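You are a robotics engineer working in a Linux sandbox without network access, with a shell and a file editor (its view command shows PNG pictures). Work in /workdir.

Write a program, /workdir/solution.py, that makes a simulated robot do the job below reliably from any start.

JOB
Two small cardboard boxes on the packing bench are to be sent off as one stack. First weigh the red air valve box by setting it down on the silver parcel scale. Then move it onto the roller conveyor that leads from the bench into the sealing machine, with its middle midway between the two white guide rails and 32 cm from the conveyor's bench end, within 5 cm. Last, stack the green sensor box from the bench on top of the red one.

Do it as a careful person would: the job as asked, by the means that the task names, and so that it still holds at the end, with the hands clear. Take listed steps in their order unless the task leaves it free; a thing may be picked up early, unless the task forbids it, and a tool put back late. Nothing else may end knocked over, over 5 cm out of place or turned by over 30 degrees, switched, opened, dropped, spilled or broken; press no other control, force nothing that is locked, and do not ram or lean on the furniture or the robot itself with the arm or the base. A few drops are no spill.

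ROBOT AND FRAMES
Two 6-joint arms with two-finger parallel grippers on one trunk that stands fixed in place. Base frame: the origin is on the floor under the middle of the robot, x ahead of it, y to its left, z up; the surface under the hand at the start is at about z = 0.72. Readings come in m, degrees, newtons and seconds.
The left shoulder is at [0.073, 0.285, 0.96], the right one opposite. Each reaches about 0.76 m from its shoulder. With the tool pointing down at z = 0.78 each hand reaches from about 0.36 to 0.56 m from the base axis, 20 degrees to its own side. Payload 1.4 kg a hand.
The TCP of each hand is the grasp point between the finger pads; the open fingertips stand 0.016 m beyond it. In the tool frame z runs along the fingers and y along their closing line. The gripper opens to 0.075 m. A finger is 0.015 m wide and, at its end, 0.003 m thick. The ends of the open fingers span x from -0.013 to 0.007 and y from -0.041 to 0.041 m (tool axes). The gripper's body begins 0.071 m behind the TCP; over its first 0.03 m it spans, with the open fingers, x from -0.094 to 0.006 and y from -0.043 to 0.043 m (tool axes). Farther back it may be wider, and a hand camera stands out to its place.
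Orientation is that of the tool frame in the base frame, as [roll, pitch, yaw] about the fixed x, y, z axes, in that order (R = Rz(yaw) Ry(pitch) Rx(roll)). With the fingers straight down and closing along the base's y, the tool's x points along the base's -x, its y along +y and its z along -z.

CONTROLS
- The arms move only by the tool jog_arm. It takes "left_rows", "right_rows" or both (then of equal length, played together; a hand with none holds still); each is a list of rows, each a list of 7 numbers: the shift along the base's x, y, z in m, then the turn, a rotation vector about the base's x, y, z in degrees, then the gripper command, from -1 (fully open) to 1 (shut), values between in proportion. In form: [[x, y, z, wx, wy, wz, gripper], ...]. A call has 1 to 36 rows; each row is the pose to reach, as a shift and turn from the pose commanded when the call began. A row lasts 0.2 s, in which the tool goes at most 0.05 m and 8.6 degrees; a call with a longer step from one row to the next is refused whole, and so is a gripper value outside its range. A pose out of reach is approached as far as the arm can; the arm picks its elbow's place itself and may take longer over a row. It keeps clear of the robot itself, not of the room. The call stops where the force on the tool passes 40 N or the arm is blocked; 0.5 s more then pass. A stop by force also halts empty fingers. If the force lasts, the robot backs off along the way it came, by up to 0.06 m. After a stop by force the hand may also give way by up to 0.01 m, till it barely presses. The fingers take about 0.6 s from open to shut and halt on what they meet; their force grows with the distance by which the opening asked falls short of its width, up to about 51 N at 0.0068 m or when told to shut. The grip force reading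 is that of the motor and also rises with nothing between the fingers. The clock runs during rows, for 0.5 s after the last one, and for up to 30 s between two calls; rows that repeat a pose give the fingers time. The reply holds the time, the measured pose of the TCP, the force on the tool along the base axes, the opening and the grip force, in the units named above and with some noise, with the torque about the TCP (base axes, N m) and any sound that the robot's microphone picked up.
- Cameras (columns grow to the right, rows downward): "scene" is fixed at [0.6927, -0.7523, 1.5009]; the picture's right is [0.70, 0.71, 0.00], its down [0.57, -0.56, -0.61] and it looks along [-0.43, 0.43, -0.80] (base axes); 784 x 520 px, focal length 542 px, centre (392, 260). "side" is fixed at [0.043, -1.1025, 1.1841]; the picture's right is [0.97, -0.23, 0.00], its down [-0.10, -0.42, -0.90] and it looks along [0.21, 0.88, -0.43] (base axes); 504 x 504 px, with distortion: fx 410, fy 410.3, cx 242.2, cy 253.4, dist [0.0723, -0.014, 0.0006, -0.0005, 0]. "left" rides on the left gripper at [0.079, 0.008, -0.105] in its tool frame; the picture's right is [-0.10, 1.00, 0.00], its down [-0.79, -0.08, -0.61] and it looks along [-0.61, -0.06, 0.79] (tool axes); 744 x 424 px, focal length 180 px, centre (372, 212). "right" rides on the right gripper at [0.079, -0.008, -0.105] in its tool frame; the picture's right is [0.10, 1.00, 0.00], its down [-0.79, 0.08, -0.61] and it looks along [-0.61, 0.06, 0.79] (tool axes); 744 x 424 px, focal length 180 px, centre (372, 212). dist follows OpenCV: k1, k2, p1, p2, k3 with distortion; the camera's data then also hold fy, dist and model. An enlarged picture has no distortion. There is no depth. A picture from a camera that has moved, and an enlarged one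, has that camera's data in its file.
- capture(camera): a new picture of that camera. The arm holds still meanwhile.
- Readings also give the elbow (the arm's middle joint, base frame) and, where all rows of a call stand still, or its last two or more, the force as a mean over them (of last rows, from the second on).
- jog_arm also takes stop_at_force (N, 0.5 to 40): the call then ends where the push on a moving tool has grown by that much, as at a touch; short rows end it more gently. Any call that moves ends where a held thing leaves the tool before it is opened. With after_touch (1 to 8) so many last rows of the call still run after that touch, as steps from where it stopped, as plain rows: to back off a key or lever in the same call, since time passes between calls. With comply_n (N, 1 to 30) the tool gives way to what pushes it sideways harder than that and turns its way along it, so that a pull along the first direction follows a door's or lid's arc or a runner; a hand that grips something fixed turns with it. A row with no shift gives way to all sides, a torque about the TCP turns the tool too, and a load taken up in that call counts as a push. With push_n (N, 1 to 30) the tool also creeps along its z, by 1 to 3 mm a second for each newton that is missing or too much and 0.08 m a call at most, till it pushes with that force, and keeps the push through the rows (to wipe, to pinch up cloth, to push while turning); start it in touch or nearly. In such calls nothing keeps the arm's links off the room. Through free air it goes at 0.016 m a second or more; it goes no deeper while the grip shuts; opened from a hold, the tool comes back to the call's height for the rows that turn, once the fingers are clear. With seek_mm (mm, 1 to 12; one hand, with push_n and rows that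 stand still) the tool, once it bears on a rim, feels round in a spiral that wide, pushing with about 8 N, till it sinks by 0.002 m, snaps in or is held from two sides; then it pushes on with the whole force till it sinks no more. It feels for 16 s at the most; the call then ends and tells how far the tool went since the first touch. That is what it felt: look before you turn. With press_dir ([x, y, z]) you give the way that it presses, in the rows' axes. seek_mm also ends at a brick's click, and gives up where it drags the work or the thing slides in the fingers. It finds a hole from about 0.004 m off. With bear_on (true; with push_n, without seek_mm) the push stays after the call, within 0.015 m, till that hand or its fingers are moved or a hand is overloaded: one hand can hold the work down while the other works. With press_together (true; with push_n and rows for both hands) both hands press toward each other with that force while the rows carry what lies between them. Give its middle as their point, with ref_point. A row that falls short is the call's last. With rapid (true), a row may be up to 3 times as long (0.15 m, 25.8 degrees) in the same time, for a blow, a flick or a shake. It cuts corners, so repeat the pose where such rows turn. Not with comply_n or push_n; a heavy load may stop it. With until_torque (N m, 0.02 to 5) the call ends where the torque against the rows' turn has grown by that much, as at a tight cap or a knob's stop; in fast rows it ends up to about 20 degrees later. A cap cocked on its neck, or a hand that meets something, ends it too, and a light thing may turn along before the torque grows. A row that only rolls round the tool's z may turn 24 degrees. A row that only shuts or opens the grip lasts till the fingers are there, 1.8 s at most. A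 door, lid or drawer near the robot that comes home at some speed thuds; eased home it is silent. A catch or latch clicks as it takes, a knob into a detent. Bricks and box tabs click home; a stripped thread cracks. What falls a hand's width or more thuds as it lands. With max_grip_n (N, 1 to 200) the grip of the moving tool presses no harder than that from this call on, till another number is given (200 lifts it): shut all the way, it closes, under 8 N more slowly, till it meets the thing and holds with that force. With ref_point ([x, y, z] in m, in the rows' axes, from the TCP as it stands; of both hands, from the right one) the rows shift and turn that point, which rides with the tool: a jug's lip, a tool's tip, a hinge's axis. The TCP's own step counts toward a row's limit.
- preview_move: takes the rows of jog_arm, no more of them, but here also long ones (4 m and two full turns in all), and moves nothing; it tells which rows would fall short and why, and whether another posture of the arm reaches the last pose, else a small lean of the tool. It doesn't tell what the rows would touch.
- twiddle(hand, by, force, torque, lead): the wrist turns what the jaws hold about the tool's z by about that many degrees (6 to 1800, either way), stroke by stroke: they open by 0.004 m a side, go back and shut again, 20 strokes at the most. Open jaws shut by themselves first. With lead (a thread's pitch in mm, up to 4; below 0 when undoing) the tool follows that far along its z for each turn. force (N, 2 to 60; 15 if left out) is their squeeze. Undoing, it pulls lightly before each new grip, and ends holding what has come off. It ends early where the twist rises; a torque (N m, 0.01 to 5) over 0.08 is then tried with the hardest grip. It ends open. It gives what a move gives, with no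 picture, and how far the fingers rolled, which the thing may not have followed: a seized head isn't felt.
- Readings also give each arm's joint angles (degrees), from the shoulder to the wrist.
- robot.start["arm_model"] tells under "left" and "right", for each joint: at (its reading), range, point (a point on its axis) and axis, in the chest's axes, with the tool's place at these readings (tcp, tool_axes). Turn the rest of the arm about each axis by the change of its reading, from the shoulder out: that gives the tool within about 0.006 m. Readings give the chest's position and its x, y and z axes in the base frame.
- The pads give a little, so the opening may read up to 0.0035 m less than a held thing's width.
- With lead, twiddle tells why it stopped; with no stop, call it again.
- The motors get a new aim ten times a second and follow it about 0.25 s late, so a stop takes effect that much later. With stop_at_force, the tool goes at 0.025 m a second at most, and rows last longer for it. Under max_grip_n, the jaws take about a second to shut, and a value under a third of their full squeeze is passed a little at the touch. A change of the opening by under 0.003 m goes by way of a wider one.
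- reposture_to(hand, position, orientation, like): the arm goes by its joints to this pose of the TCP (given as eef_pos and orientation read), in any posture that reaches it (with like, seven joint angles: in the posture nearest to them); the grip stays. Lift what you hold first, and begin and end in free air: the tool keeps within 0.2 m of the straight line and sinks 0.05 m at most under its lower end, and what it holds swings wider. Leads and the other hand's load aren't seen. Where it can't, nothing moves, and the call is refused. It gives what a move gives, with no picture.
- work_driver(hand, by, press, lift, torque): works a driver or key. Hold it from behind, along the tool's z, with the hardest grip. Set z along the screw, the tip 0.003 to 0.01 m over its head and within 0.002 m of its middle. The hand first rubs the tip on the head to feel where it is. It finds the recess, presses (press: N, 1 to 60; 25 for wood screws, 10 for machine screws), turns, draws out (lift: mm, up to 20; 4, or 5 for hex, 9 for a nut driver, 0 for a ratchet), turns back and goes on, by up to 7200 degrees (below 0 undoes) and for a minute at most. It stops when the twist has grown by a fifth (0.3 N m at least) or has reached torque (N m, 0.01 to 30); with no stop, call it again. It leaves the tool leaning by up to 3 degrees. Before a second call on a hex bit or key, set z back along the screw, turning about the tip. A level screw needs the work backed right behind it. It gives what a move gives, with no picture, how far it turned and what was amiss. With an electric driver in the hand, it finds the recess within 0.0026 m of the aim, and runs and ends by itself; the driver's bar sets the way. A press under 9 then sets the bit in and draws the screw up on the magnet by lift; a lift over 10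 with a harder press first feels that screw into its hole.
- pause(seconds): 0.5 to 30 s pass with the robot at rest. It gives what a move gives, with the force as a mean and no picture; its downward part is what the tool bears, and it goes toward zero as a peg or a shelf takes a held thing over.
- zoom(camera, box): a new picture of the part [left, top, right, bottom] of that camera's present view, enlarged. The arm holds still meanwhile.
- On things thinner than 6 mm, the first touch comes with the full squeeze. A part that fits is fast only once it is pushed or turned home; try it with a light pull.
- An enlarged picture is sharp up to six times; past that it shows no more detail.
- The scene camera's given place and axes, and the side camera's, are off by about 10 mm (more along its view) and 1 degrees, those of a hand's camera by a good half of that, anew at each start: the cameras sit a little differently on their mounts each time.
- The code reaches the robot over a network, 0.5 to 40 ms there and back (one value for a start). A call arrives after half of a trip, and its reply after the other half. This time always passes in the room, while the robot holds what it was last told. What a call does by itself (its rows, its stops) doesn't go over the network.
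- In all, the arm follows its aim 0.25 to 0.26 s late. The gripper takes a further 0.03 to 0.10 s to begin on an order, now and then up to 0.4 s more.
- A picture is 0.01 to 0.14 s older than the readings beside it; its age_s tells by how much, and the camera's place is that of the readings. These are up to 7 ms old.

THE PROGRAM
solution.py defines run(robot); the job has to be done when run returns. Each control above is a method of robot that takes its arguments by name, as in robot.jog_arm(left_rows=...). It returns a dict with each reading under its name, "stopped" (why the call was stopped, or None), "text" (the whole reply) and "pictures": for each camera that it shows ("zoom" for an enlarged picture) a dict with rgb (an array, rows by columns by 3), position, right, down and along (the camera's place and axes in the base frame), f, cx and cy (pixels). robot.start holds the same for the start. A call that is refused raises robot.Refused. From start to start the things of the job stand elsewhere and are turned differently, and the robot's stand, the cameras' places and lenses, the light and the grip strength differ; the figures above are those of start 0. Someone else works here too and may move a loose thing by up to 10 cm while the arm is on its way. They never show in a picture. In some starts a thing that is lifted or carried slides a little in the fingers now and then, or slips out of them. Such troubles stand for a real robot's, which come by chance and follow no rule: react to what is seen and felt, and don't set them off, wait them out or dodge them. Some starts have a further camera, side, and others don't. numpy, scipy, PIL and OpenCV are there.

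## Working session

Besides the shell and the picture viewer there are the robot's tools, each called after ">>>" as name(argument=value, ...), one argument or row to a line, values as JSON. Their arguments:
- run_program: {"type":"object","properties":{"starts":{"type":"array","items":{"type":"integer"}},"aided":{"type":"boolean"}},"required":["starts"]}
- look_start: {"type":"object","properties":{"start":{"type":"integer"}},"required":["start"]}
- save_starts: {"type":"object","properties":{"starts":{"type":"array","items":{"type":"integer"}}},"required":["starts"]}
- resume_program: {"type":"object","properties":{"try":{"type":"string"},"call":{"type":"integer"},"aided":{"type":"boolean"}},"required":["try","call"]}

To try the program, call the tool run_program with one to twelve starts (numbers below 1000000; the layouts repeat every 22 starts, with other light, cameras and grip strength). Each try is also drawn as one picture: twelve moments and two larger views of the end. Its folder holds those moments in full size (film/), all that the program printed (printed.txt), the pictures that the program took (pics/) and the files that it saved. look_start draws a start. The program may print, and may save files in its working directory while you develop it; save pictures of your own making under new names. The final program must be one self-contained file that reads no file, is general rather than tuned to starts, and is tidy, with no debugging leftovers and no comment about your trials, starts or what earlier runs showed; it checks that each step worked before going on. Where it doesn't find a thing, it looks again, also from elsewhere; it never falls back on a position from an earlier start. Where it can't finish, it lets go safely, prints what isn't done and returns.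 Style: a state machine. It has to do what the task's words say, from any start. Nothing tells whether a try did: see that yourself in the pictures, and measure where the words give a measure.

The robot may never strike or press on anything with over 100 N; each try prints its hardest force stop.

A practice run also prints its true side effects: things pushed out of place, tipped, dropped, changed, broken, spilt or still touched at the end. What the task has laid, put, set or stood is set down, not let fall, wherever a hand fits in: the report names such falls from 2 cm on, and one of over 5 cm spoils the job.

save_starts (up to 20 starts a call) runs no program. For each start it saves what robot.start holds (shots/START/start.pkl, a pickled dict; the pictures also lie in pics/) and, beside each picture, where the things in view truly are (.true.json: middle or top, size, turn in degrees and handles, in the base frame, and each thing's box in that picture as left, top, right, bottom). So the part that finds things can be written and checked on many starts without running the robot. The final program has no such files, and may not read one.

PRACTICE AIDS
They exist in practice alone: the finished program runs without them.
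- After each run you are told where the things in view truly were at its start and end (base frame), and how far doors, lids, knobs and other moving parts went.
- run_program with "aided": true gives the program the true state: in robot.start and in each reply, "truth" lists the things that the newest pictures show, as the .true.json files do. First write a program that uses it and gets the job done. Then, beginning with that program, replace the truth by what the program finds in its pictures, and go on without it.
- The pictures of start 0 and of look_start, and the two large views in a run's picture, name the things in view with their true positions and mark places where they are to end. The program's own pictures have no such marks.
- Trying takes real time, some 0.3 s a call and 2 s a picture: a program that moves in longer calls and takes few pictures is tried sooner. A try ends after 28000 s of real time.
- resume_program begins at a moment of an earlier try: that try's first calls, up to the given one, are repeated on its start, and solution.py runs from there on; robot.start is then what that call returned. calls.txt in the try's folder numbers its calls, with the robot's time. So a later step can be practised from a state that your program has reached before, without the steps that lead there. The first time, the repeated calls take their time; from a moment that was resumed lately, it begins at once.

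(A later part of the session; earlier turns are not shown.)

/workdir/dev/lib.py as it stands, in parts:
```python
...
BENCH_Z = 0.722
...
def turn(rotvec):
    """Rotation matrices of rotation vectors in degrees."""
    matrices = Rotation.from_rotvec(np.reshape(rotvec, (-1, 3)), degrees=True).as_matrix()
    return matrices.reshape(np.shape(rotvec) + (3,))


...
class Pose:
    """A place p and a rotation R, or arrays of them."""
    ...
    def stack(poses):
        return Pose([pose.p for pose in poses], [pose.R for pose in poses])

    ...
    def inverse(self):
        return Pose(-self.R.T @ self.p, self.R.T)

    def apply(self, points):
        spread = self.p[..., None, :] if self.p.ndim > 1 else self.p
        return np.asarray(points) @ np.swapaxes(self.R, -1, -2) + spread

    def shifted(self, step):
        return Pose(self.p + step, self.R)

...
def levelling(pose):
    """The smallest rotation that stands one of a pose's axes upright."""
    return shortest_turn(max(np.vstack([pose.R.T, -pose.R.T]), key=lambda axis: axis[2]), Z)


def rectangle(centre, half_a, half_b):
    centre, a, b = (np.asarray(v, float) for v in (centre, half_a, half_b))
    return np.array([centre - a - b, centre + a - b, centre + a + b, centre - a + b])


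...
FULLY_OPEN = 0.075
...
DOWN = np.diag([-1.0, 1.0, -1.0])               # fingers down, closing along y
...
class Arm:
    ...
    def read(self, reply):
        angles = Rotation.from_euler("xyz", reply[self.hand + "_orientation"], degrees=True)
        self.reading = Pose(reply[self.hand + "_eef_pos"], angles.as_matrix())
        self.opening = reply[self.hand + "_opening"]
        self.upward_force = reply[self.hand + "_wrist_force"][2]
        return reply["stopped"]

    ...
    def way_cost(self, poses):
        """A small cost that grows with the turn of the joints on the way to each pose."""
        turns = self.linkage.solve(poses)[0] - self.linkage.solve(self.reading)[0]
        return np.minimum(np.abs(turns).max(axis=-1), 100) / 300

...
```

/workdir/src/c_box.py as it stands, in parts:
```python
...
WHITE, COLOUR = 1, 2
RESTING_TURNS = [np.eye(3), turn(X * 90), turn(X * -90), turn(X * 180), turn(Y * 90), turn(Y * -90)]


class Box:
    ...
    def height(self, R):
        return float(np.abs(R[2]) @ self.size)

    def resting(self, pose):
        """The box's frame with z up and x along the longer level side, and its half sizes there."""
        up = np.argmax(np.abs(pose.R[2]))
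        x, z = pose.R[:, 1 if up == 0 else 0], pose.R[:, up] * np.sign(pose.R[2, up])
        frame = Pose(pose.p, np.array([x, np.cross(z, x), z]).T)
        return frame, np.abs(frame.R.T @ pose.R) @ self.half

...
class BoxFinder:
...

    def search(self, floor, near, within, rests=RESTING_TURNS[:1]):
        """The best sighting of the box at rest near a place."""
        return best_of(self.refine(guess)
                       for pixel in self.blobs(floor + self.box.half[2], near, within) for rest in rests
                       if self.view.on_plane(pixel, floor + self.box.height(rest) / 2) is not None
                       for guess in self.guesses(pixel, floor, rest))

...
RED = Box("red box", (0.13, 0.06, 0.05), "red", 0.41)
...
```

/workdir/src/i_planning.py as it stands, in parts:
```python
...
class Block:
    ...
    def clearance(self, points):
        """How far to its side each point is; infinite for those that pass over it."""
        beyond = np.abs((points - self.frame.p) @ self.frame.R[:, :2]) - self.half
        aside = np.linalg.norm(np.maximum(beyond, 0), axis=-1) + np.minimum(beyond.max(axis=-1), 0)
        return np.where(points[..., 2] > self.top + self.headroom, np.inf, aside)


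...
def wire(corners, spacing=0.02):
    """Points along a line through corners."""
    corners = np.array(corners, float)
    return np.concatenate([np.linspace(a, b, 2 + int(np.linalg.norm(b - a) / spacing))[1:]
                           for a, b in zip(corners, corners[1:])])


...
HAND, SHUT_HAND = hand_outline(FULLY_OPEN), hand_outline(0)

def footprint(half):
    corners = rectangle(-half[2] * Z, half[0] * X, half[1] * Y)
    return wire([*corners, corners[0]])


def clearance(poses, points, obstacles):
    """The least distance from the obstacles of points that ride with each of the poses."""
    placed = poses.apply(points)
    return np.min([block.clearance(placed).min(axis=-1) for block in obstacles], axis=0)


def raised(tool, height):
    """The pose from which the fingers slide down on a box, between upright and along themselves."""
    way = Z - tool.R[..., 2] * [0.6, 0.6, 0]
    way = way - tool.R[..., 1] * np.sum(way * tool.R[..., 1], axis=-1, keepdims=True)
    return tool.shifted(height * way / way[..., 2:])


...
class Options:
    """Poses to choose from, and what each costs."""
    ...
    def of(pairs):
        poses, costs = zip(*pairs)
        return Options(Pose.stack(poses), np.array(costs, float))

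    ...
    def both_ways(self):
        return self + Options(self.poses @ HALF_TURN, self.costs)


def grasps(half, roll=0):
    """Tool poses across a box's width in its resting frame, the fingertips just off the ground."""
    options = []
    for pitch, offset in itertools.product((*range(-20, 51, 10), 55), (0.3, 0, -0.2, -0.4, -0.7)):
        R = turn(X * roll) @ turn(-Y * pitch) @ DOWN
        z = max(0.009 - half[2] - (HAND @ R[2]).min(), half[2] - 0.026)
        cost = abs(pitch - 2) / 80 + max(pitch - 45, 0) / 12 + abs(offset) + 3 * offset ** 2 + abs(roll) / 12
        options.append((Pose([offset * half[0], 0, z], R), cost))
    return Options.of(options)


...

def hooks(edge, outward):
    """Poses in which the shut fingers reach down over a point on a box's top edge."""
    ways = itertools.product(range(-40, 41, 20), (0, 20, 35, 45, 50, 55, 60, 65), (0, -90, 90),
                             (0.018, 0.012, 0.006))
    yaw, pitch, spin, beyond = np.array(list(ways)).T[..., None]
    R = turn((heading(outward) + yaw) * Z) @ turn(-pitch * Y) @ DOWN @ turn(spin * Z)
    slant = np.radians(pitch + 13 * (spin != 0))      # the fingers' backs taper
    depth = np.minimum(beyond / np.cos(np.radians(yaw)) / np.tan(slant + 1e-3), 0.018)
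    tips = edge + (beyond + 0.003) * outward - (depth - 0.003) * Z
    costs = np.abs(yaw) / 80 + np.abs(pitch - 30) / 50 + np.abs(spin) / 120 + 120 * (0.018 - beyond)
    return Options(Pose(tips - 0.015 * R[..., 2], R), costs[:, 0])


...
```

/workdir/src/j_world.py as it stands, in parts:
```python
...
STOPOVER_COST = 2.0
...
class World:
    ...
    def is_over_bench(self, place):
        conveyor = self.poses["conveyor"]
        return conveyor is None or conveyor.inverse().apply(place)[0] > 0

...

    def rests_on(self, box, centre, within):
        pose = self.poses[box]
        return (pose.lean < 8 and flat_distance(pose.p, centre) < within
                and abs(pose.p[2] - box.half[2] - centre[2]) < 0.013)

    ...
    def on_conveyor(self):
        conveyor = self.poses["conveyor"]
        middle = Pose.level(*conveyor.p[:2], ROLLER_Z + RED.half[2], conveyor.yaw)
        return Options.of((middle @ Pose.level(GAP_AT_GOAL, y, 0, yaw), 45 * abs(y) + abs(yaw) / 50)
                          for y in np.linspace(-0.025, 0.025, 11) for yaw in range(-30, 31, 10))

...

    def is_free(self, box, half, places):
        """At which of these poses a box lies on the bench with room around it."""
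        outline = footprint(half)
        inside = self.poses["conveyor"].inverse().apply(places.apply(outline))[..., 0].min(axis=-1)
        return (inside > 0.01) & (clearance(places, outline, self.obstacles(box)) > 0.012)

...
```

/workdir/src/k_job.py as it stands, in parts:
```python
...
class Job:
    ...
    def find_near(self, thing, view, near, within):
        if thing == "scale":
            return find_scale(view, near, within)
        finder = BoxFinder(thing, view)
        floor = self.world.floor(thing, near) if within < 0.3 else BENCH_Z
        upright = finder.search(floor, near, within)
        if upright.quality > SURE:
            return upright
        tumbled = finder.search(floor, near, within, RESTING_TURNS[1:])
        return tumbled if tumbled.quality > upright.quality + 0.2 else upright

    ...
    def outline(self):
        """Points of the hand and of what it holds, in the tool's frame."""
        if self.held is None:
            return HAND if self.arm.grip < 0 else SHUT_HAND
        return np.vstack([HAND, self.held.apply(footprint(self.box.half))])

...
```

>>> run_program(
  starts=[5,20,13,16],
  aided=true,
)

```text
start 5: the program ran to its end; ended at 104 s after 78 calls; force stops 0; side effects: none; picture: runs/015_start5/film.png
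truly, at the start (base frame, m): parts pack middle [0.383, 0.222, 0.747], turned -16.0 degrees; parcel scale pan top [0.569, 0.312, 0.74], turned 180.0 degrees; infeed conveyor top [0.537, -0.125, 0.72], turned -180.0 degrees; parts pack middle [0.314, 0.389, 0.742], turned -97.0 degrees; parcel scale tare button middle [0.514, 0.416, 0.741], slid to -0.0 (shut 0.0, open 0.002); parcel scale middle [0.569, 0.33, 0.731], turned 180.0 degrees; third infeed roller middle [0.568, 0.035, 0.698], turned to 0.0 degrees (shut 0.0, open 360.0); fourth infeed roller middle [0.568, -0.026, 0.698], turned to 0.0 degrees (shut 0.0, open 360.0); second infeed roller middle [0.568, 0.097, 0.698], turned to 0.0 degrees (shut 0.0, open 360.0); fifth infeed roller middle [0.568, -0.088, 0.698], turned to 0.0 degrees (shut 0.0, open 360.0); first infeed roller middle [0.568, 0.158, 0.698], turned to 0.0 degrees (shut 0.0, open 360.0); plain side flap of box a-twelve middle [0.125, 0.66, 1.025], turned to -5.0 degrees (shut 90.0, open -10.0); sixth infeed roller middle [0.568, -0.149, 0.698], turned to 0.0 degrees (shut 0.0, open 360.0)
truly, at the end (base frame, m): parts pack middle [0.539, -0.122, 0.745], turned 111.0 degrees; parcel scale pan top [0.569, 0.312, 0.74], turned 180.0 degrees; infeed conveyor top [0.537, -0.125, 0.72], turned -180.0 degrees; parts pack middle [0.544, -0.123, 0.79], turned 112.0 degrees; plain side flap of box a-twelve middle [0.125, 0.66, 1.025], turned to -5.0 degrees (shut 90.0, open -10.0); flap kicker middle [0.527, -0.512, 1.141], turned to -0.0 degrees (shut 0.0, open 92.0); parcel scale tare button middle [0.514, 0.416, 0.741], slid to -0.0 (shut 0.0, open 0.002); sealed parcel middle [0.53, 0.6, 0.772], turned -177.0 degrees; near end flap of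 the unmarked box middle [0.536, -0.607, 0.949], turned to 86.7 degrees (shut 90.0, open -10.0); eighth infeed roller middle [0.568, -0.272, 0.698], turned to 0.0 degrees (shut 0.0, open 360.0); ninth infeed roller middle [0.568, -0.334, 0.698], turned to 0.0 degrees (shut 0.0, open 360.0); seventh infeed roller middle [0.568, -0.211, 0.698], turned to 0.0 degrees (shut 0.0, open 360.0); parcel scale middle [0.569, 0.33, 0.731], turned 180.0 degrees; far end flap of box a-twelve middle [0.362, 0.823, 1.023], turned to -3.0 degrees (shut 90.0, open -10.0); tenth infeed roller middle [0.568, -0.395, 0.698], turned to 0.0 degrees (shut 0.0, open 360.0); sixth infeed roller middle [0.568, -0.149, 0.698], turned to 0.0 degrees (shut 0.0, open 360.0)
truly, parts that move: parcel scale tare button slides from 0 (shut) to 2 (open) mm: -0 at the start, -0 to -0 on the way, -0 at the end; third infeed roller turns from 0 (shut) to 360 (open) degrees: 0 at the start, 0 to 0 on the way, 0 at the end; fourth infeed roller turns from 0 (shut) to 360 (open) degrees: 0 at the start, 0 to 0 on the way, 0 at the end; second infeed roller turns from 0 (shut) to 360 (open) degrees: 0 at the start, 0 to 0 on the way, 0 at the end; fifth infeed roller turns from 0 (shut) to 360 (open) degrees: 0 at the start, 0 to 0 on the way, -0 at the end; first infeed roller turns from 0 (shut) to 360 (open) degrees: 0 at the start, 0 to 0 on the way, 0 at the end; plain side flap of box a-twelve turns from 90 (shut) to -10 (open) degrees: -5 at the start, -5 to -5 on the way, -5 at the end; sixth infeed roller turns from 0 (shut) to 360 (open) degrees: 0 at the start, 0 to 0 on the way, 0 at the end
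The red box is weighed.
Done: the red box is weighed and lies on the conveyor, with the green box on top.

start 20: the program ran to its end; ended at 143 s after 103 calls; force stops 0; side effects: none; picture: runs/015_start20/film.png
truly, at the start (base frame, m): parts pack middle [0.338, 0.275, 0.747], turned -169.0 degrees; parcel scale pan top [0.568, 0.312, 0.74], turned 180.0 degrees; infeed conveyor top [0.536, -0.125, 0.72], turned 180.0 degrees; parts pack middle [0.299, 0.377, 0.742], turned -1.0 degrees; parcel scale tare button middle [0.513, 0.416, 0.741], slid to -0.0 (shut 0.0, open 0.002); parcel scale middle [0.568, 0.33, 0.731], turned 180.0 degrees; plain side flap of box a-twelve middle [0.125, 0.66, 1.025], turned to -5.0 degrees (shut 90.0, open -10.0); third infeed roller middle [0.568, 0.035, 0.698], turned to 0.0 degrees (shut 0.0, open 360.0); fourth infeed roller middle [0.568, -0.027, 0.698], turned to 0.0 degrees (shut 0.0, open 360.0); second infeed roller middle [0.568, 0.096, 0.698], turned to 0.0 degrees (shut 0.0, open 360.0); fifth infeed roller middle [0.568, -0.088, 0.698], turned to 0.0 degrees (shut 0.0, open 360.0); first infeed roller middle [0.568, 0.158, 0.698], turned to 0.0 degrees (shut 0.0, open 360.0); sixth infeed roller middle [0.568, -0.15, 0.698], turned to 0.0 degrees (shut 0.0, open 360.0); sealed parcel middle [0.53, 0.6, 0.772], turned -177.0 degrees; seventh infeed roller middle [0.568, -0.211, 0.698], turned to 0.0 degrees (shut 0.0, open 360.0)
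truly, at the end (base frame, m): parts pack middle [0.538, -0.125, 0.745], turned -77.0 degrees; parcel scale pan top [0.568, 0.312, 0.74], turned 180.0 degrees; infeed conveyor top [0.536, -0.125, 0.72], turned 180.0 degrees; parts pack middle [0.537, -0.129, 0.79], turned -77.0 degrees; plain side flap of box a-twelve middle [0.125, 0.66, 1.025], turned to -5.0 degrees (shut 90.0, open -10.0); flap kicker middle [0.527, -0.512, 1.141], turned to -0.0 degrees (shut 0.0, open 92.0); parcel scale tare button middle [0.513, 0.416, 0.741], slid to -0.0 (shut 0.0, open 0.002); sealed parcel middle [0.53, 0.6, 0.772], turned -177.0 degrees; near end flap of the unmarked box middle [0.536, -0.607, 0.949], turned to 86.7 degrees (shut 90.0, open -10.0); eighth infeed roller middle [0.568, -0.272, 0.698], turned to 0.0 degrees (shut 0.0, open 360.0); ninth infeed roller middle [0.568, -0.334, 0.698], turned to 0.0 degrees (shut 0.0, open 360.0); parcel scale middle [0.568, 0.33, 0.731], turned 180.0 degrees; seventh infeed roller middle [0.568, -0.211, 0.698], turned to 0.0 degrees (shut 0.0, open 360.0); tenth infeed roller middle [0.568, -0.395, 0.698], turned to 0.0 degrees (shut 0.0, open 360.0); sixth infeed roller middle [0.568, -0.15, 0.698], turned to 0.0 degrees (shut 0.0, open 360.0); eleventh infeed roller middle [0.568, -0.457, 0.698], turned to 0.0 degrees (shut 0.0, open 360.0)
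truly, parts that move: parcel scale tare button slides from 0 (shut) to 2 (open) mm: -0 at the start, -0 to -0 on the way, -0 at the end; plain side flap of box a-twelve turns from 90 (shut) to -10 (open) degrees: -5 at the start, -5 to -5 on the way, -5 at the end; third infeed roller turns from 0 (shut) to 360 (open) degrees: 0 at the start, 0 to 0 on the way, 0 at the end; fourth infeed roller turns from 0 (shut) to 360 (open) degrees: 0 at the start, 0 to 0 on the way, 0 at the end; second infeed roller turns from 0 (shut) to 360 (open) degrees: 0 at the start, 0 to 0 on the way, 0 at the end; fifth infeed roller turns from 0 (shut) to 360 (open) degrees: 0 at the start, 0 to 0.1 on the way, 0.1 at the end; first infeed roller turns from 0 (shut) to 360 (open) degrees: 0 at the start, 0 to 0 on the way, 0 at the end; sixth infeed roller turns from 0 (shut) to 360 (open) degrees: 0 at the start, 0 to 0 on the way, 0 at the end
The red box is weighed.
Done: the red box is weighed and lies on the conveyor, with the green box on top.

start 13: the program ran to its end; ended at 174 s after 144 calls; force stops 0; side effects: none; picture: runs/015_start13/film.png
truly, at the start (base frame, m): parts pack middle [0.448, 0.175, 0.747], turned -29.0 degrees; parcel scale pan top [0.684, 0.048, 0.74], turned 135.0 degrees; infeed conveyor top [0.362, -0.326, 0.72], turned 135.0 degrees; parts pack middle [0.564, 0.247, 0.742], turned -133.0 degrees; fourth infeed roller middle [0.454, -0.279, 0.698], turned to 0.0 degrees (shut 0.0, open 360.0); third infeed roller middle [0.497, -0.235, 0.698], turned to 0.0 degrees (shut 0.0, open 360.0); fifth infeed roller middle [0.41, -0.322, 0.698], turned to 0.0 degrees (shut 0.0, open 360.0); second infeed roller middle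 [0.541, -0.192, 0.698], turned to 0.0 degrees (shut 0.0, open 360.0); sixth infeed roller middle [0.367, -0.366, 0.698], turned to 0.0 degrees (shut 0.0, open 360.0); measuring jug middle [0.192, 0.521, 0.794], turned 148.0 degrees; first infeed roller middle [0.584, -0.148, 0.698], turned to 0.0 degrees (shut 0.0, open 360.0); seventh infeed roller middle [0.323, -0.409, 0.698], turned to 0.0 degrees (shut 0.0, open 360.0); plain side flap of box a-twelve middle [0.626, 0.52, 1.025], turned to -5.0 degrees (shut 90.0, open -10.0); eighth infeed roller middle [0.28, -0.453, 0.698], turned to 0.0 degrees (shut 0.0, open 360.0)
truly, at the end (base frame, m): parts pack middle [0.372, -0.321, 0.745], turned 46.0 degrees; parcel scale pan top [0.684, 0.048, 0.74], turned 135.0 degrees; infeed conveyor top [0.362, -0.326, 0.72], turned 135.0 degrees; parts pack middle [0.373, -0.324, 0.79], turned -136.0 degrees; measuring jug middle [0.192, 0.521, 0.794], turned 148.0 degrees; sixth infeed roller middle [0.367, -0.366, 0.698], turned to -0.0 degrees (shut 0.0, open 360.0); seventh infeed roller middle [0.323, -0.409, 0.698], turned to 0.0 degrees (shut 0.0, open 360.0); fifth infeed roller middle [0.41, -0.322, 0.698], turned to -0.0 degrees (shut 0.0, open 360.0); eighth infeed roller middle [0.28, -0.453, 0.698], turned to 0.0 degrees (shut 0.0, open 360.0); fourth infeed roller middle [0.454, -0.279, 0.698], turned to 0.0 degrees (shut 0.0, open 360.0); ninth infeed roller middle [0.236, -0.496, 0.698], turned to 0.0 degrees (shut 0.0, open 360.0); third infeed roller middle [0.497, -0.235, 0.698], turned to 0.0 degrees (shut 0.0, open 360.0); flap kicker middle [0.082, -0.593, 1.141], turned to -0.0 degrees (shut 0.0, open 92.0); tenth infeed roller middle [0.193, -0.54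, 0.698], turned to 0.0 degrees (shut 0.0, open 360.0); plain side flap of box a-twelve middle [0.626, 0.52, 1.025], turned to -5.0 degrees (shut 90.0, open -10.0); second infeed roller middle [0.541, -0.192, 0.698], turned to 0.0 degrees (shut 0.0, open 360.0)
truly, parts that move: fourth infeed roller turns from 0 (shut) to 360 (open) degrees: 0 at the start, 0 to 0 on the way, 0 at the end; third infeed roller turns from 0 (shut) to 360 (open) degrees: 0 at the start, 0 to 0 on the way, 0 at the end; fifth infeed roller turns from 0 (shut) to 360 (open) degrees: 0 at the start, 0 to 0 on the way, -0 at the end; second infeed roller turns from 0 (shut) to 360 (open) degrees: 0 at the start, 0 to 0 on the way, 0 at the end; sixth infeed roller turns from 0 (shut) to 360 (open) degrees: 0 at the start, 0 to 0 on the way, -0 at the end; first infeed roller turns from 0 (shut) to 360 (open) degrees: 0 at the start, 0 to 0 on the way, 0 at the end; seventh infeed roller turns from 0 (shut) to 360 (open) degrees: 0 at the start, 0 to 0 on the way, 0 at the end; plain side flap of box a-twelve turns from 90 (shut) to -10 (open) degrees: -5 at the start, -5 to -5 on the way, -5 at the end
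The red box is weighed.
Done: the red box is weighed and lies on the conveyor, with the green box on top.

start 16: the program ran to its end; ended at 157 s after 118 calls; force stops 0; side effects: none; picture: runs/015_start16/film.png
truly, at the start (base frame, m): parts pack middle [0.433, 0.168, 0.747], turned -45.0 degrees; parcel scale pan top [0.622, -0.014, 0.74], turned 135.0 degrees; infeed conveyor top [0.362, -0.326, 0.72], turned 135.0 degrees; parts pack middle [0.503, 0.233, 0.742], turned 74.0 degrees; fourth infeed roller middle [0.454, -0.279, 0.698], turned to 0.0 degrees (shut 0.0, open 360.0); third infeed roller middle [0.497, -0.235, 0.698], turned to 0.0 degrees (shut 0.0, open 360.0); fifth infeed roller middle [0.41, -0.322, 0.698], turned to 0.0 degrees (shut 0.0, open 360.0); second infeed roller middle [0.541, -0.192, 0.698], turned to 0.0 degrees (shut 0.0, open 360.0); sixth infeed roller middle [0.367, -0.366, 0.698], turned to 0.0 degrees (shut 0.0, open 360.0); first infeed roller middle [0.584, -0.148, 0.698], turned to 0.0 degrees (shut 0.0, open 360.0); seventh infeed roller middle [0.323, -0.409, 0.698], turned to 0.0 degrees (shut 0.0, open 360.0); eighth infeed roller middle [0.28, -0.453, 0.698], turned to 0.0 degrees (shut 0.0, open 360.0); parcel scale middle [0.635, -0.001, 0.731], turned 135.0 degrees; measuring jug middle [0.192, 0.521, 0.794], turned 148.0 degrees
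truly, at the end (base frame, m): parts pack middle [0.363, -0.32, 0.745], turned 46.0 degrees; parcel scale pan top [0.622, -0.014, 0.74], turned 135.0 degrees; infeed conveyor top [0.362, -0.326, 0.72], turned 135.0 degrees; parts pack middle [0.365, -0.323, 0.79], turned 46.0 degrees; measuring jug middle [0.192, 0.521, 0.794], turned 148.0 degrees; sixth infeed roller middle [0.367, -0.366, 0.698], turned to -0.0 degrees (shut 0.0, open 360.0); seventh infeed roller middle [0.323, -0.409, 0.698], turned to 0.0 degrees (shut 0.0, open 360.0); fifth infeed roller middle [0.41, -0.322, 0.698], turned to -0.1 degrees (shut 0.0, open 360.0); eighth infeed roller middle [0.28, -0.453, 0.698], turned to 0.0 degrees (shut 0.0, open 360.0); fourth infeed roller middle [0.454, -0.279, 0.698], turned to 0.0 degrees (shut 0.0, open 360.0); ninth infeed roller middle [0.236, -0.496, 0.698], turned to 0.0 degrees (shut 0.0, open 360.0); third infeed roller middle [0.497, -0.235, 0.698], turned to 0.0 degrees (shut 0.0, open 360.0); flap kicker middle [0.082, -0.593, 1.141], turned to -0.0 degrees (shut 0.0, open 92.0); tenth infeed roller middle [0.193, -0.54, 0.698], turned to 0.0 degrees (shut 0.0, open 360.0); plain side flap of box a-twelve middle [0.626, 0.52, 1.025], turned to -5.0 degrees (shut 90.0, open -10.0); second infeed roller middle [0.541, -0.192, 0.698], turned to 0.0 degrees (shut 0.0, open 360.0)
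truly, parts that move: fourth infeed roller turns from 0 (shut) to 360 (open) degrees: 0 at the start, 0 to 0 on the way, 0 at the end; third infeed roller turns from 0 (shut) to 360 (open) degrees: 0 at the start, 0 to 0 on the way, 0 at the end; fifth infeed roller turns from 0 (shut) to 360 (open) degrees: 0 at the start, -0.1 to 0 on the way, -0.1 at the end; second infeed roller turns from 0 (shut) to 360 (open) degrees: 0 at the start, 0 to 0 on the way, 0 at the end; sixth infeed roller turns from 0 (shut) to 360 (open) degrees: 0 at the start, 0 to 0 on the way, -0 at the end; first infeed roller turns from 0 (shut) to 360 (open) degrees: 0 at the start, 0 to 0 on the way, 0 at the end; seventh infeed roller turns from 0 (shut) to 360 (open) degrees: 0 at the start, 0 to 0 on the way, 0 at the end; eighth infeed roller turns from 0 (shut) to 360 (open) degrees: 0 at the start, 0 to 0 on the way, 0 at the end
The red box is weighed.
set_down: stopped in row 9 (right hand): the held thing left the tool; the commanded pose is now the measured one
set_down: the hand is empty
The red box has left the hand.
set_down: stopped in row 1 (left hand): the held thing left the tool; the commanded pose is now the measured one
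The green box has left the hand.
Done: the red box is weighed and lies on the conveyor, with the green box on top.
```

```bash
cd /workdir; grep -v "^    #.* look" runs/015_start16/debug.txt | sed 's/ tl0//; s/  */ /g' | cut -c1-150 | awk '/left the tool/{c=14; for(i=6;i>0;i--) print b[(NR-i)%7]} {b[NR%7]=$0} c>0{print; c--; if(c==0) print "..."}'; grep -c . runs/015_start13/debug.txt; grep "target\|drag" runs/015_start13/debug.txt | uniq | cut -c1-120
```

```text
 #43 jog r 1 p [629.8 -13.9 808. ] F [-5.9 -4.5 -4.6] o 59.9 27.1 
 held [-2. 1.2 -2.9] [-0.7 51.5 -0.6] q [99.9 99.9]
grasp -> carry 
 target [ 368.3 -319.6 745. ] 45 conveyor
carry -> set_down 
 target [ 368.3 -319.6 745. ] 45 conveyor
 #45 jog r 16 p [ 594.8 -200.4 835.7] F [ 2.8 1. -1.1] o 36.4 0.0 stopped in row 9 (right hand): the held thing left the tool; the commanded pose is n
recover -> carry 
 target [ 368.3 -319.6 745. ] 45 conveyor
carry -> set_down 
 target [ 368.3 -319.6 745. ] 45 conveyor
 #46 jog r 11 p [ 372.8 -317.2 791.3] F [ 0.8 -0.4 2.3] o 0.0 3.6 
 #48 jog r 3 p [ 372.5 -316.7 791.1] F [-0.2 -0.1 1.7] o 74.6 0.1 
recover -> look_again 
 #49 jog r 12 p [ 307.5 -314.1 896.6] F [-1.8 -1.1 -0.6] o 74.6 0.1 
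look_again -> search none green [499.2 236.6 742. ] y74 l0 err[-3.8 3.6 0. ] 0.5 scale [633.1 -9.9 740. ] y43 l0 err[11.1 4.1 0. ] -1.7 tl0 conve [ 36
 find red box scene 0.92
search -> choose red b [638.7 -95. 765. ] y-7 l0 err[ 4.7 -3. 0. ] 0.0 green [499.2 236.6 742. ] y74 l0 err[-3.8 3.6 0. ] 0.5 tl0 scale [633.1 -9.9 74
choose -> approach 
 #52 jog r 11 p [603.9 -89.9 877.5] F [-3.2 -1.7 2. ] o 74.6 0.0 
...
 target [429.2 146.4 742. ] 45 bench
carry -> set_down 
 target [429.2 146.4 742. ] 45 bench
 #85 jog l 6 p [435.3 145.3 817.4] F [ 7.9 -2.7 -0.4] o 49.8 0.1 
 held [-0.7 3.6 77. ] [ 0.9 0.5 -0.5] q [99.7 99.7]
 target [429.2 146.4 742. ] 45 bench
 #87 jog l 2 p [434.3 145.5 818.7] F [-3.7 2.4 1. ] o 19.8 0.0 stopped in row 1 (left hand): the held thing left the tool; the commanded pose is now t
 #88 jog l 3 p [434.3 146. 818. ] F [ 1.3 -0.4 0.4] o 75.0 0.1 
recover -> look_again 
 #89 jog l 11 p [376.9 171.8 881.8] F [ 6.3 -3.1 0.7] o 75.0 0.1 
look_again -> choose red b [ 364.2 -327.5 745. ] y45 l0 err[ 1.2 -7.5 0. ] -1.5 green [436.4 143.3 742. ] y46 l0 err[2.4 1.3 0. ] -0.7 tl0 scale [633.
choose -> approach 
 #91 jog l 10 p [252.7 410.9 993. ] F [5.2 1. 1.4] o 75.0 0.1 
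 #92 jog r 16 p [419.6 123.9 857.3] F [3.5 2.9 1.7] o 74.9 0.1 
 sight True green [422.9 154.1 742. ] y44 l0 err[-11.1 12.1 0. ] -3.4 q [76.6 76.6] tilt [0. 3.9 0. ] sag 2.0
approach -> grasp hold [0. 0. 5.9] [ -0. 0. -30.]
 #94 jog r 5 p [412.7 144.5 793.8] F [-5.4 -7.7 1.3] o 74.9 0.0 
 sight True green [427.1 153.6 742. ] y44 l0 err[-6.9 11.6 0. ] -3.1 q [91.3 91.3] tilt [-1.2 3.6 0. ] sag 3.3
 #96 jog r 8 p [423.8 153.8 748.2] F [-2.3 -4.4 0.9] o 74.9 0.1 
 #97 jog r 1 p [427.1 154.2 750.3] F [-8.1 -9.7 2.2] o 74.9 0.1 
...
237
   target [686.3  57.8 765. ] -15 scale
   target [687.9  57.1 765. ] -15 scale
   target [682.3  50.3 765. ] -15 scale
   target [444.5 184.7 747. ] 45 bench
   target [ 369.8 -319.5  745. ] 46 conveyor
   target [444.5 184.7 742. ] -105 bench
   target [ 371.8 -324.9  790. ] -135 red box
   target [ 372.2 -322.9  790. ] -135 red box
   target [ 373.5 -322.6  790. ] -135 red box
```

View /workdir/runs/015_start16/film.png

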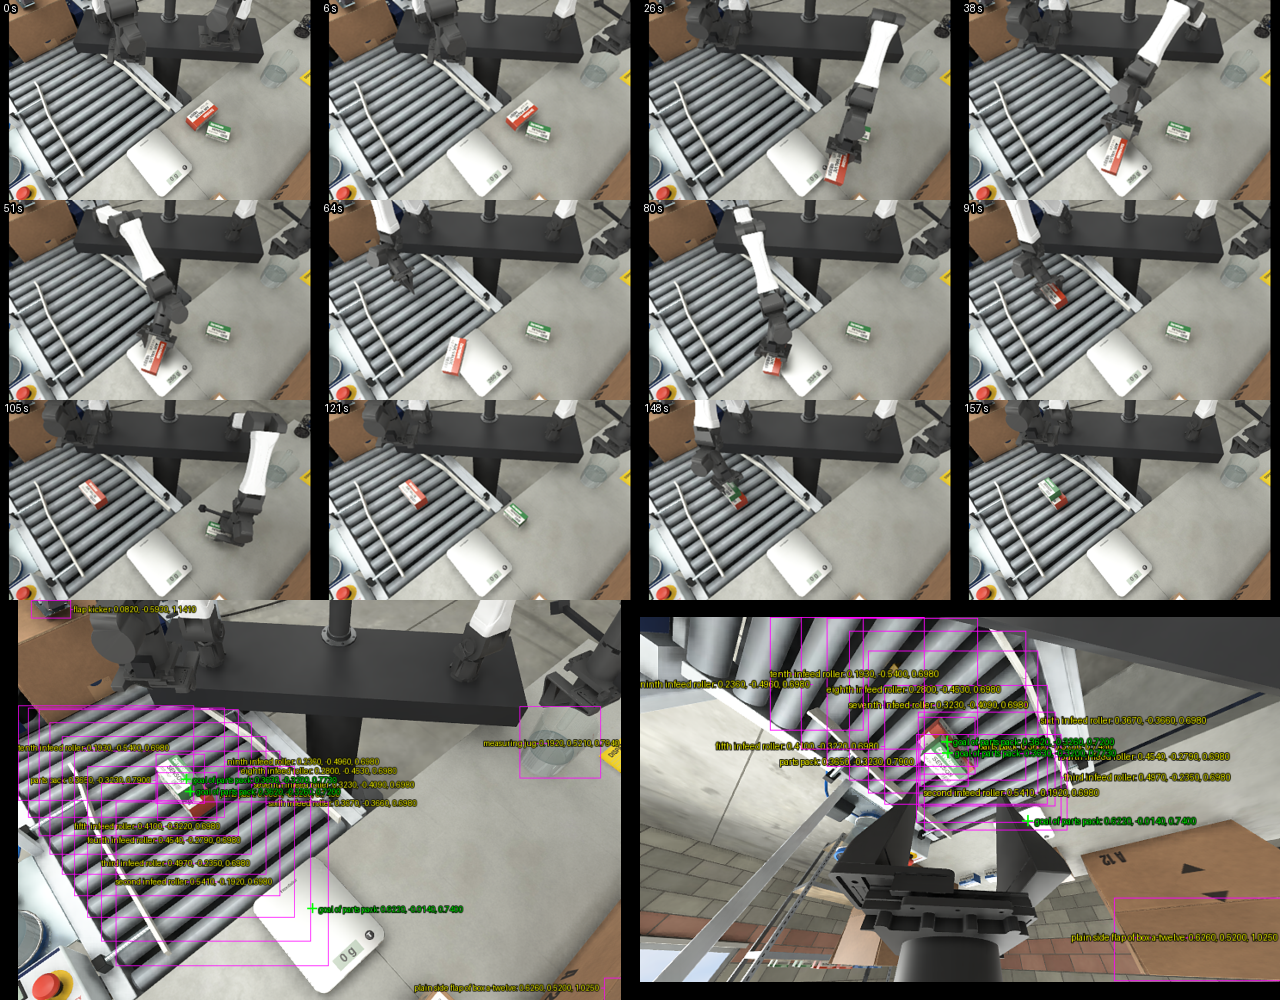

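```bash
cd /workdir; sed 's/ tl0//; s/  */ /g' runs/015_start16/debug.txt | cut -c1-150 | awk '/#76 /,/#88 /'; grep -h "held \[" runs/01[1-5]*/debug.txt | awk '{gsub(/\[/," ");gsub(/\]/," "); if ($4>8|| $4<-8 || $2>8 || $2<-20) print}' | head -30
```

```text
 #76 jog l 3 p [505.2 232.8 792.4] F [-3.9 0.8 2.6] o 74.9 0.0 
 #77 jog l 1 p [500.7 232.1 788.4] F [0.7 0.6 1.7] o 74.9 0.0 
 #78 look 21 l fq1.00
 sight True green [500.8 233.8 742. ] y73 l0 err[-2.2 0.8 0. ] -1.3 q [99.7 99.7] tilt [-2. -3.6 0. ] sag -3.9
 #79 jog l 8 p [499.5 233. 741.5] F [ 1.9 -1. 1.6] o 74.9 0.1 
 #80 look 22 l fq1.00
 sight True green [503.3 234.7 742. ] y73 l0 err[0.3 1.7 0. ] -1.3 q [94.4 94.4] tilt [-1.9 -4.4 0. ] sag -3.4
 #81 jog l 3 p [501.8 234.4 739.8] F [ 2.6 -0.3 0.5] o 54.9 26.7 
 #82 jog l 3 p [492.8 235. 768.6] F [-0.7 0.8 -2.5] o 55.6 0.4 
 #83 jog l 1 p [500.7 234.7 779.7] F [-2.6 0.8 -3.4] o 54.6 28.2 
 #84 look 23 l fq1.00
 held [-2.7 0.3 28.8] [ 0.8 -0.2 -0.4] q [91.4 91.4]
grasp -> carry 
 target [429.2 146.4 742. ] 45 bench
carry -> set_down 
 target [429.2 146.4 742. ] 45 bench
 #85 jog l 6 p [435.3 145.3 817.4] F [ 7.9 -2.7 -0.4] o 49.8 0.1 
 #86 look 24 l fq1.00
 held [-0.7 3.6 77. ] [ 0.9 0.5 -0.5] q [99.7 99.7]
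 target [429.2 146.4 742. ] 45 bench
 #87 jog l 2 p [434.3 145.5 818.7] F [-3.7 2.4 1. ] o 19.8 0.0 stopped in row 1 (left hand): the held thing left the tool; the commanded pose is now t
 #88 jog l 3 p [434.3 146. 818. ] F [ 1.3 -0.4 0.4] o 75.0 0.1 
   held  -0.2 -0.4  8.2   -0.8 -5.5  0.1  q  98.5 98.5 
   held  -0.8 -0.4  9.7   -0.8 -6.9  0.1  q  89.8 89.8 
   held  -18.6  -0.1  15.1   -0.1 40.6 -0.   q  92.9 92.9 
   held  -18.5  -0.5  15.1    0.1 40.7  0.4  q  99.7 99.7 
   held  -16.2   0.5  16.8   -0.1 44.1 -0.6  q  86.6 86.6 
   held  -2.7  0.3 28.8    0.8 -0.2 -0.4  q  91.4 91.4 
   held  -0.7  3.6 77.     0.9  0.5 -0.5  q  99.7 99.7 
   held  10.   1.5 14.8   -1.5 26.8  0.2  q  91.7 91.7 
   held   9.8  0.6 13.4   -0.8 25.7  1.   q  71.5 71.5 
   held   9.8  0.4 11.9   -0.9 24.9  1.5  q  63. 63. 
   held  19.8 -0.4  9.6    -1.7 -19.7  -0.3  q  92.1 92.1 
   held  20.1 -0.5  9.4    -1.2 -20.4  -0.2  q  86. 86. 
   held  20.1 -0.6  9.2    -1.  -20.3  -0.2  q  78.6 78.6 
```

```bash
cd /workdir; cp -r src src_v1; cat dev/t_plan.py; python - <<'E'
def sub(f,a,b,n=1):
    s=open(f).read(); assert s.count(a)>=1,(f,a); open(f,'w').write(s.replace(a,b,n))
p='src/i_planning.py'
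s=open(p).read()
a=s.index('def grasps(half, roll=0):'); b=s.index('def hooks(edge')
s=s[:a]+'''def grasps(half, roll):
    """Tool poses across a box's width, in a frame that rests as the box does."""
    if half[2] > half[0]:       # it stands on end
        depth, ways = 0.04, itertools.product((-50, -40, -35, 0, 30), (0.3, 0, -0.3), [0])
    else:
        depth, ways = 0.026, [*itertools.product((*range(-20, 51, 10), 55), (0.3, 0, -0.2, -0.4, -0.7), [0]),
                              *itertools.product((0, 20, 40), (0.3, 0, -0.4), [0.015])]
    options = []
    for pitch, offset, higher in ways:
        R = turn(X * roll) @ turn(-Y * pitch) @ DOWN
        z = max(0.009 - half[2] - (HAND @ R[2]).min(), half[2] - depth) + higher
        cost = (abs(pitch - 2) / 80 + max(pitch - 45, 0) / 12 + abs(offset) + 3 * offset ** 2
                + abs(roll) / 12 + 100 * higher)
        options.append((Pose([offset * half[0], 0, z], R), cost))
    return Options.of(options)


def holds(box, R, roll=0):
    """Tool poses in a box's frame for gripping it, from any side, where it rests turned by R."""
    frame, half = box.resting(Pose(np.zeros(3), R))
    sides = []
    for yaw in (0, 90, 180, 270):
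        across = np.abs(turn(Z * yaw)) @ half
        if 2 * across[1] < FULLY_OPEN:
            options = grasps(across, roll)
            side = Pose(np.zeros(3), R.T @ frame.R @ turn(Z * yaw))
            sides.append(Options(side @ options.poses, options.costs))
    return sum(sides[1:], sides[0])


def effort(arm, tools, obstacles, hand=HAND):
    """The cost of bringing the hand down to tool poses; infinite where that cannot be done."""
    lowest = tools.p[..., 2] + (tools.R[..., 2, :] @ hand.T).min(axis=-1)
    costs = np.where(lowest > BENCH_Z - 0.002, 300 * np.maximum(BENCH_Z + 0.006 - lowest, 0), np.inf)
    free = np.isfinite(costs)
    spare = np.minimum(arm.spare(tools[free]), arm.spare(raised(tools[free], 0.05)) + 0.003)
    costs[free] += np.where(spare > 0.006, 30 * np.maximum(0.03 - spare, 0), np.inf)
    free = np.isfinite(costs)
    room = clearance(tools[free], hand, obstacles)
    costs[free] += np.where(room > -0.002, 150 * np.maximum(0.016 - room, 0), np.inf)
    return costs


def placing_costs(arm, held_by, targets, obstacles):
    """For each target and each hold, the cost of setting the box down there."""
    tools = targets.poses[:, None] @ held_by[None]
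    costs = np.full(tools.p.shape[:2], np.inf)
    from_above = tools.R[..., 2, 2] < -0.5
    costs[from_above] = effort(arm, tools[from_above], obstacles)
    return costs + targets.costs[:, None]


def onward_costs(arms, box, places, targets, obstacles):
    """For places where a box rests on one face, the least cost of going on to a target in one go."""
    options, best = holds(box, places.R[0]), np.inf
    for arm in arms:
        costs = options.costs + placing_costs(arm, options.poses, targets.both_ways(), obstacles).min(axis=0)
        useful = np.isfinite(costs)
        picking = effort(arm, places[:, None] @ options.poses[useful][None], obstacles)
        best = np.minimum(best, (picking + costs[useful]).min(axis=1, initial=np.inf))
    return best


@dataclass
class Pick:
    cost: float
    arm: Arm
    hold: Pose      # the tool's pose in the box's frame


def plan_pick(arms, box, pose, targets, obstacles):
    """The best way to pick a box up so that it can be set down on one of the targets."""
    picks = []
    for arm in arms:
        placing = placing_costs(arm, holds(box, pose.R).poses, targets.both_ways(), obstacles).min(axis=0)
        for roll in range(-10, 11, 5):
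            options = holds(box, pose.R, roll)
            tools = pose @ options.poses
            costs = effort(arm, tools, obstacles) + options.costs + placing + arm.way_cost(tools)
            picks.append(Pick(costs.min(), arm, options.poses[costs.argmin()]))
    return min(picks, key=lambda pick: pick.cost)


'''+s[b:]
open(p,'w').write(s)

w='src/j_world.py'
s=open(w).read()
a=s.index('    def is_free(self')
s=s[:a]+'''    def is_free(self, box, places):
        """At which of these poses a box is on the bench with room around it."""
        inside = self.poses["conveyor"].inverse().apply(places.apply(box.corners))[..., 0].min(axis=-1)
        return (inside > 0.01) & (clearance(places, outline(box), self.obstacles(box)) > 0.012)

    def on_bench(self, box, rest):
        steps = [step for step in itertools.product(np.linspace(-0.05, 0.05, 5), repeat=2)
                 if np.abs(step).sum() < 0.06]
        z, yaws = BENCH_Z + box.height(rest) / 2, range(0, 180 if abs(rest[2, 2]) > 0.5 else 360, 15)
        spots = Options.of((Pose([*(place[:2] + step), z], turn(Z * yaw) @ rest), 4 * np.abs(step).sum())
                           for place in self.clear_places for step in steps for yaw in yaws)
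        free = self.is_free(box, spots.poses)
        return Options(spots.poses[free], spots.costs[free])

    def shifts(self, arms, box, targets):
        """The free ways to slide a box, and what it costs to go on from where they end."""
        pose, obstacles = self.poses[box], self.obstacles(box)
        directions = box.resting(pose)[0].yaw + np.add.outer((0, 90, 180, 270), (-20, 0, 20)).ravel()
        shifts = np.array([length * turn(Z * direction) @ X
                           for direction in directions for length in (0.03, 0.06, 0.1, 0.14)])
        poses = Pose.stack([pose] * len(shifts))
        room = [clearance(poses.shifted(share * shifts), outline(box), obstacles)
                for share in (0, 0.3, 0.6, 1)]
        free = np.min(room, axis=0) > np.minimum(room[0], 0.012) - 0.002
        places = poses.shifted(shifts)
        if self.is_over_bench(pose.p):
            free &= self.is_free(box, places)
        costs = STOPOVER_COST + np.minimum(onward_costs(arms, box, places, targets, obstacles), 8)
        costs += 5 * np.min([np.linalg.norm(places.p - arm.linkage.base, axis=1)
                             - np.linalg.norm(pose.p - arm.linkage.base) for arm in arms], axis=0)
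        return shifts[free], costs[free] + 4 * np.linalg.norm(shifts[free], axis=1)

    def targets(self, arms, box, destination):
        """Places for a box on the way to its destination, with stopovers on the bench for a new grip."""
        def stopovers(rest, final):
            spots = self.on_bench(box, rest)
            onward = onward_costs(arms, box, spots.poses, final, obstacles)
            return Options(spots.poses, spots.costs + STOPOVER_COST + np.minimum(onward, 20))

        obstacles, rest = self.obstacles(box), levelling(self.poses[box]) @ self.poses[box].R
        if destination == "bench":
            final = self.on_bench(box, UPRIGHT)
        else:
            final = {"scale": self.on_scale, "conveyor": self.on_conveyor, RED: self.on_red}[destination]()
        if destination == "scale":
            onward = onward_costs(arms, box, final.poses, self.on_conveyor(), obstacles)
            final.costs += np.minimum(onward, onward.min(initial=1) + STOPOVER_COST) / 2
        if not self.is_upright(box) and abs(rest[2, 0]) < 0.5:
            final = stopovers(ON_END, final)    # the hand rights a fallen box by two quarter turns
        return final + stopovers(rest, final)


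'''
s=s.replace('''    def rests_on(self''','''    def is_upright(self, box):
        return self.poses[box].lean < 45

    def rests_on(self''')
open(w,'w').write(s)
sub(p,'''def footprint(half):
    corners = rectangle(-half[2] * Z, half[0] * X, half[1] * Y)
    return wire([*corners, corners[0]])
''','''def outline(box):
    """Points around the bottom and the top of a box."""
    return wire(box.corners[[0, 2, 6, 4, 0, 1, 3, 7, 5, 1]], 0.025)
''')
sub('src/c_box.py','''RESTING_TURNS = [np.eye(3), turn(X * 90), turn(X * -90), turn(X * 180), turn(Y * 90), turn(Y * -90)]
''','''UPRIGHT, ON_END = np.eye(3), turn(Y * 90)
FALLEN = [turn(X * 90), turn(X * -90), turn(X * 180), ON_END, ON_END.T]
''')
sub('src/c_box.py','rests=RESTING_TURNS[:1]','rests=(UPRIGHT,)')
k='src/k_job.py'
sub(k,'RESTING_TURNS[1:]','FALLEN')
E
```

```text
import sys,time; sys.path.insert(0,'dev')
from calib import *
np.set_printoptions(precision=3,suppress=True,linewidth=200)
class Rb: pass
def world(s):
    T=truth(s); w=World(); C=room(s); C.p[2]=0.72
    w.poses={RED:Pose.level(*T['red']['centre'],T['red']['yaw']),GREEN:Pose.level(*T['green']['centre'],T['green']['yaw']),'conveyor':C}
    w.poses['scale']=Pose.level(*T['parcel scale pan']['top'],C.yaw)@Pose.level(0.018,0,0,0)
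    w.clear_places=[w.poses[RED].p,w.poses[GREEN].p]; return w
def desc(h):
    e=Rotation.from_matrix(h.R@DOWN.T).as_euler('ZXY',degrees=True); return f"pit{-e[2]:.0f} rol{e[1]:.0f} off{h.p[0]*1000*np.cos(np.radians(e[0])):.0f}"
if __name__=='__main__':
  for s in range(22):
    r=Rb(); r.start=load(s); arms=[Arm(r,'right',0),Arm(r,'left',30)]; w=world(s); out=[]; t=time.time()
    for a in arms: a.tilt=np.array([float(sys.argv[1]),float(sys.argv[2]),0])
    for box,dest in ((RED,'scale'),(RED,'conveyor'),(GREEN,RED)):
        for k in range(3):
            T=w.targets(arms,box,dest); ob=w.obstacles(box); p=plan_pick(arms,box,w.poses[box],T,ob)
            if p.cost>15: out.append('NONE'); break
            TT=T.both_ways(); c=placing_costs(p.arm,Pose.stack([p.hold]),TT,ob)[:,0]; j=c.argmin(); P=TT.poses[j]
            w.poses[box]=P; p.arm.reading=P@p.hold
            done={'scale':w.red_on_scale,'conveyor':w.red_on_goal,RED:w.green_on_red}[dest]()
            extra=''
            if dest=='conveyor' and done: q=w.poses['conveyor'].inverse()@P; extra=f" y{q.p[1]*1000:.0f} yaw{wrap(q.yaw,180):.0f}"
            out.append(f"{p.arm.hand[0]} {p.cost:.1f} {desc(p.hold)}{extra}"+('' if done else f' STOP{P.p[:2]}'))
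            if done: break
    print(s,' | '.join(out),round(time.time()-t,1))
```

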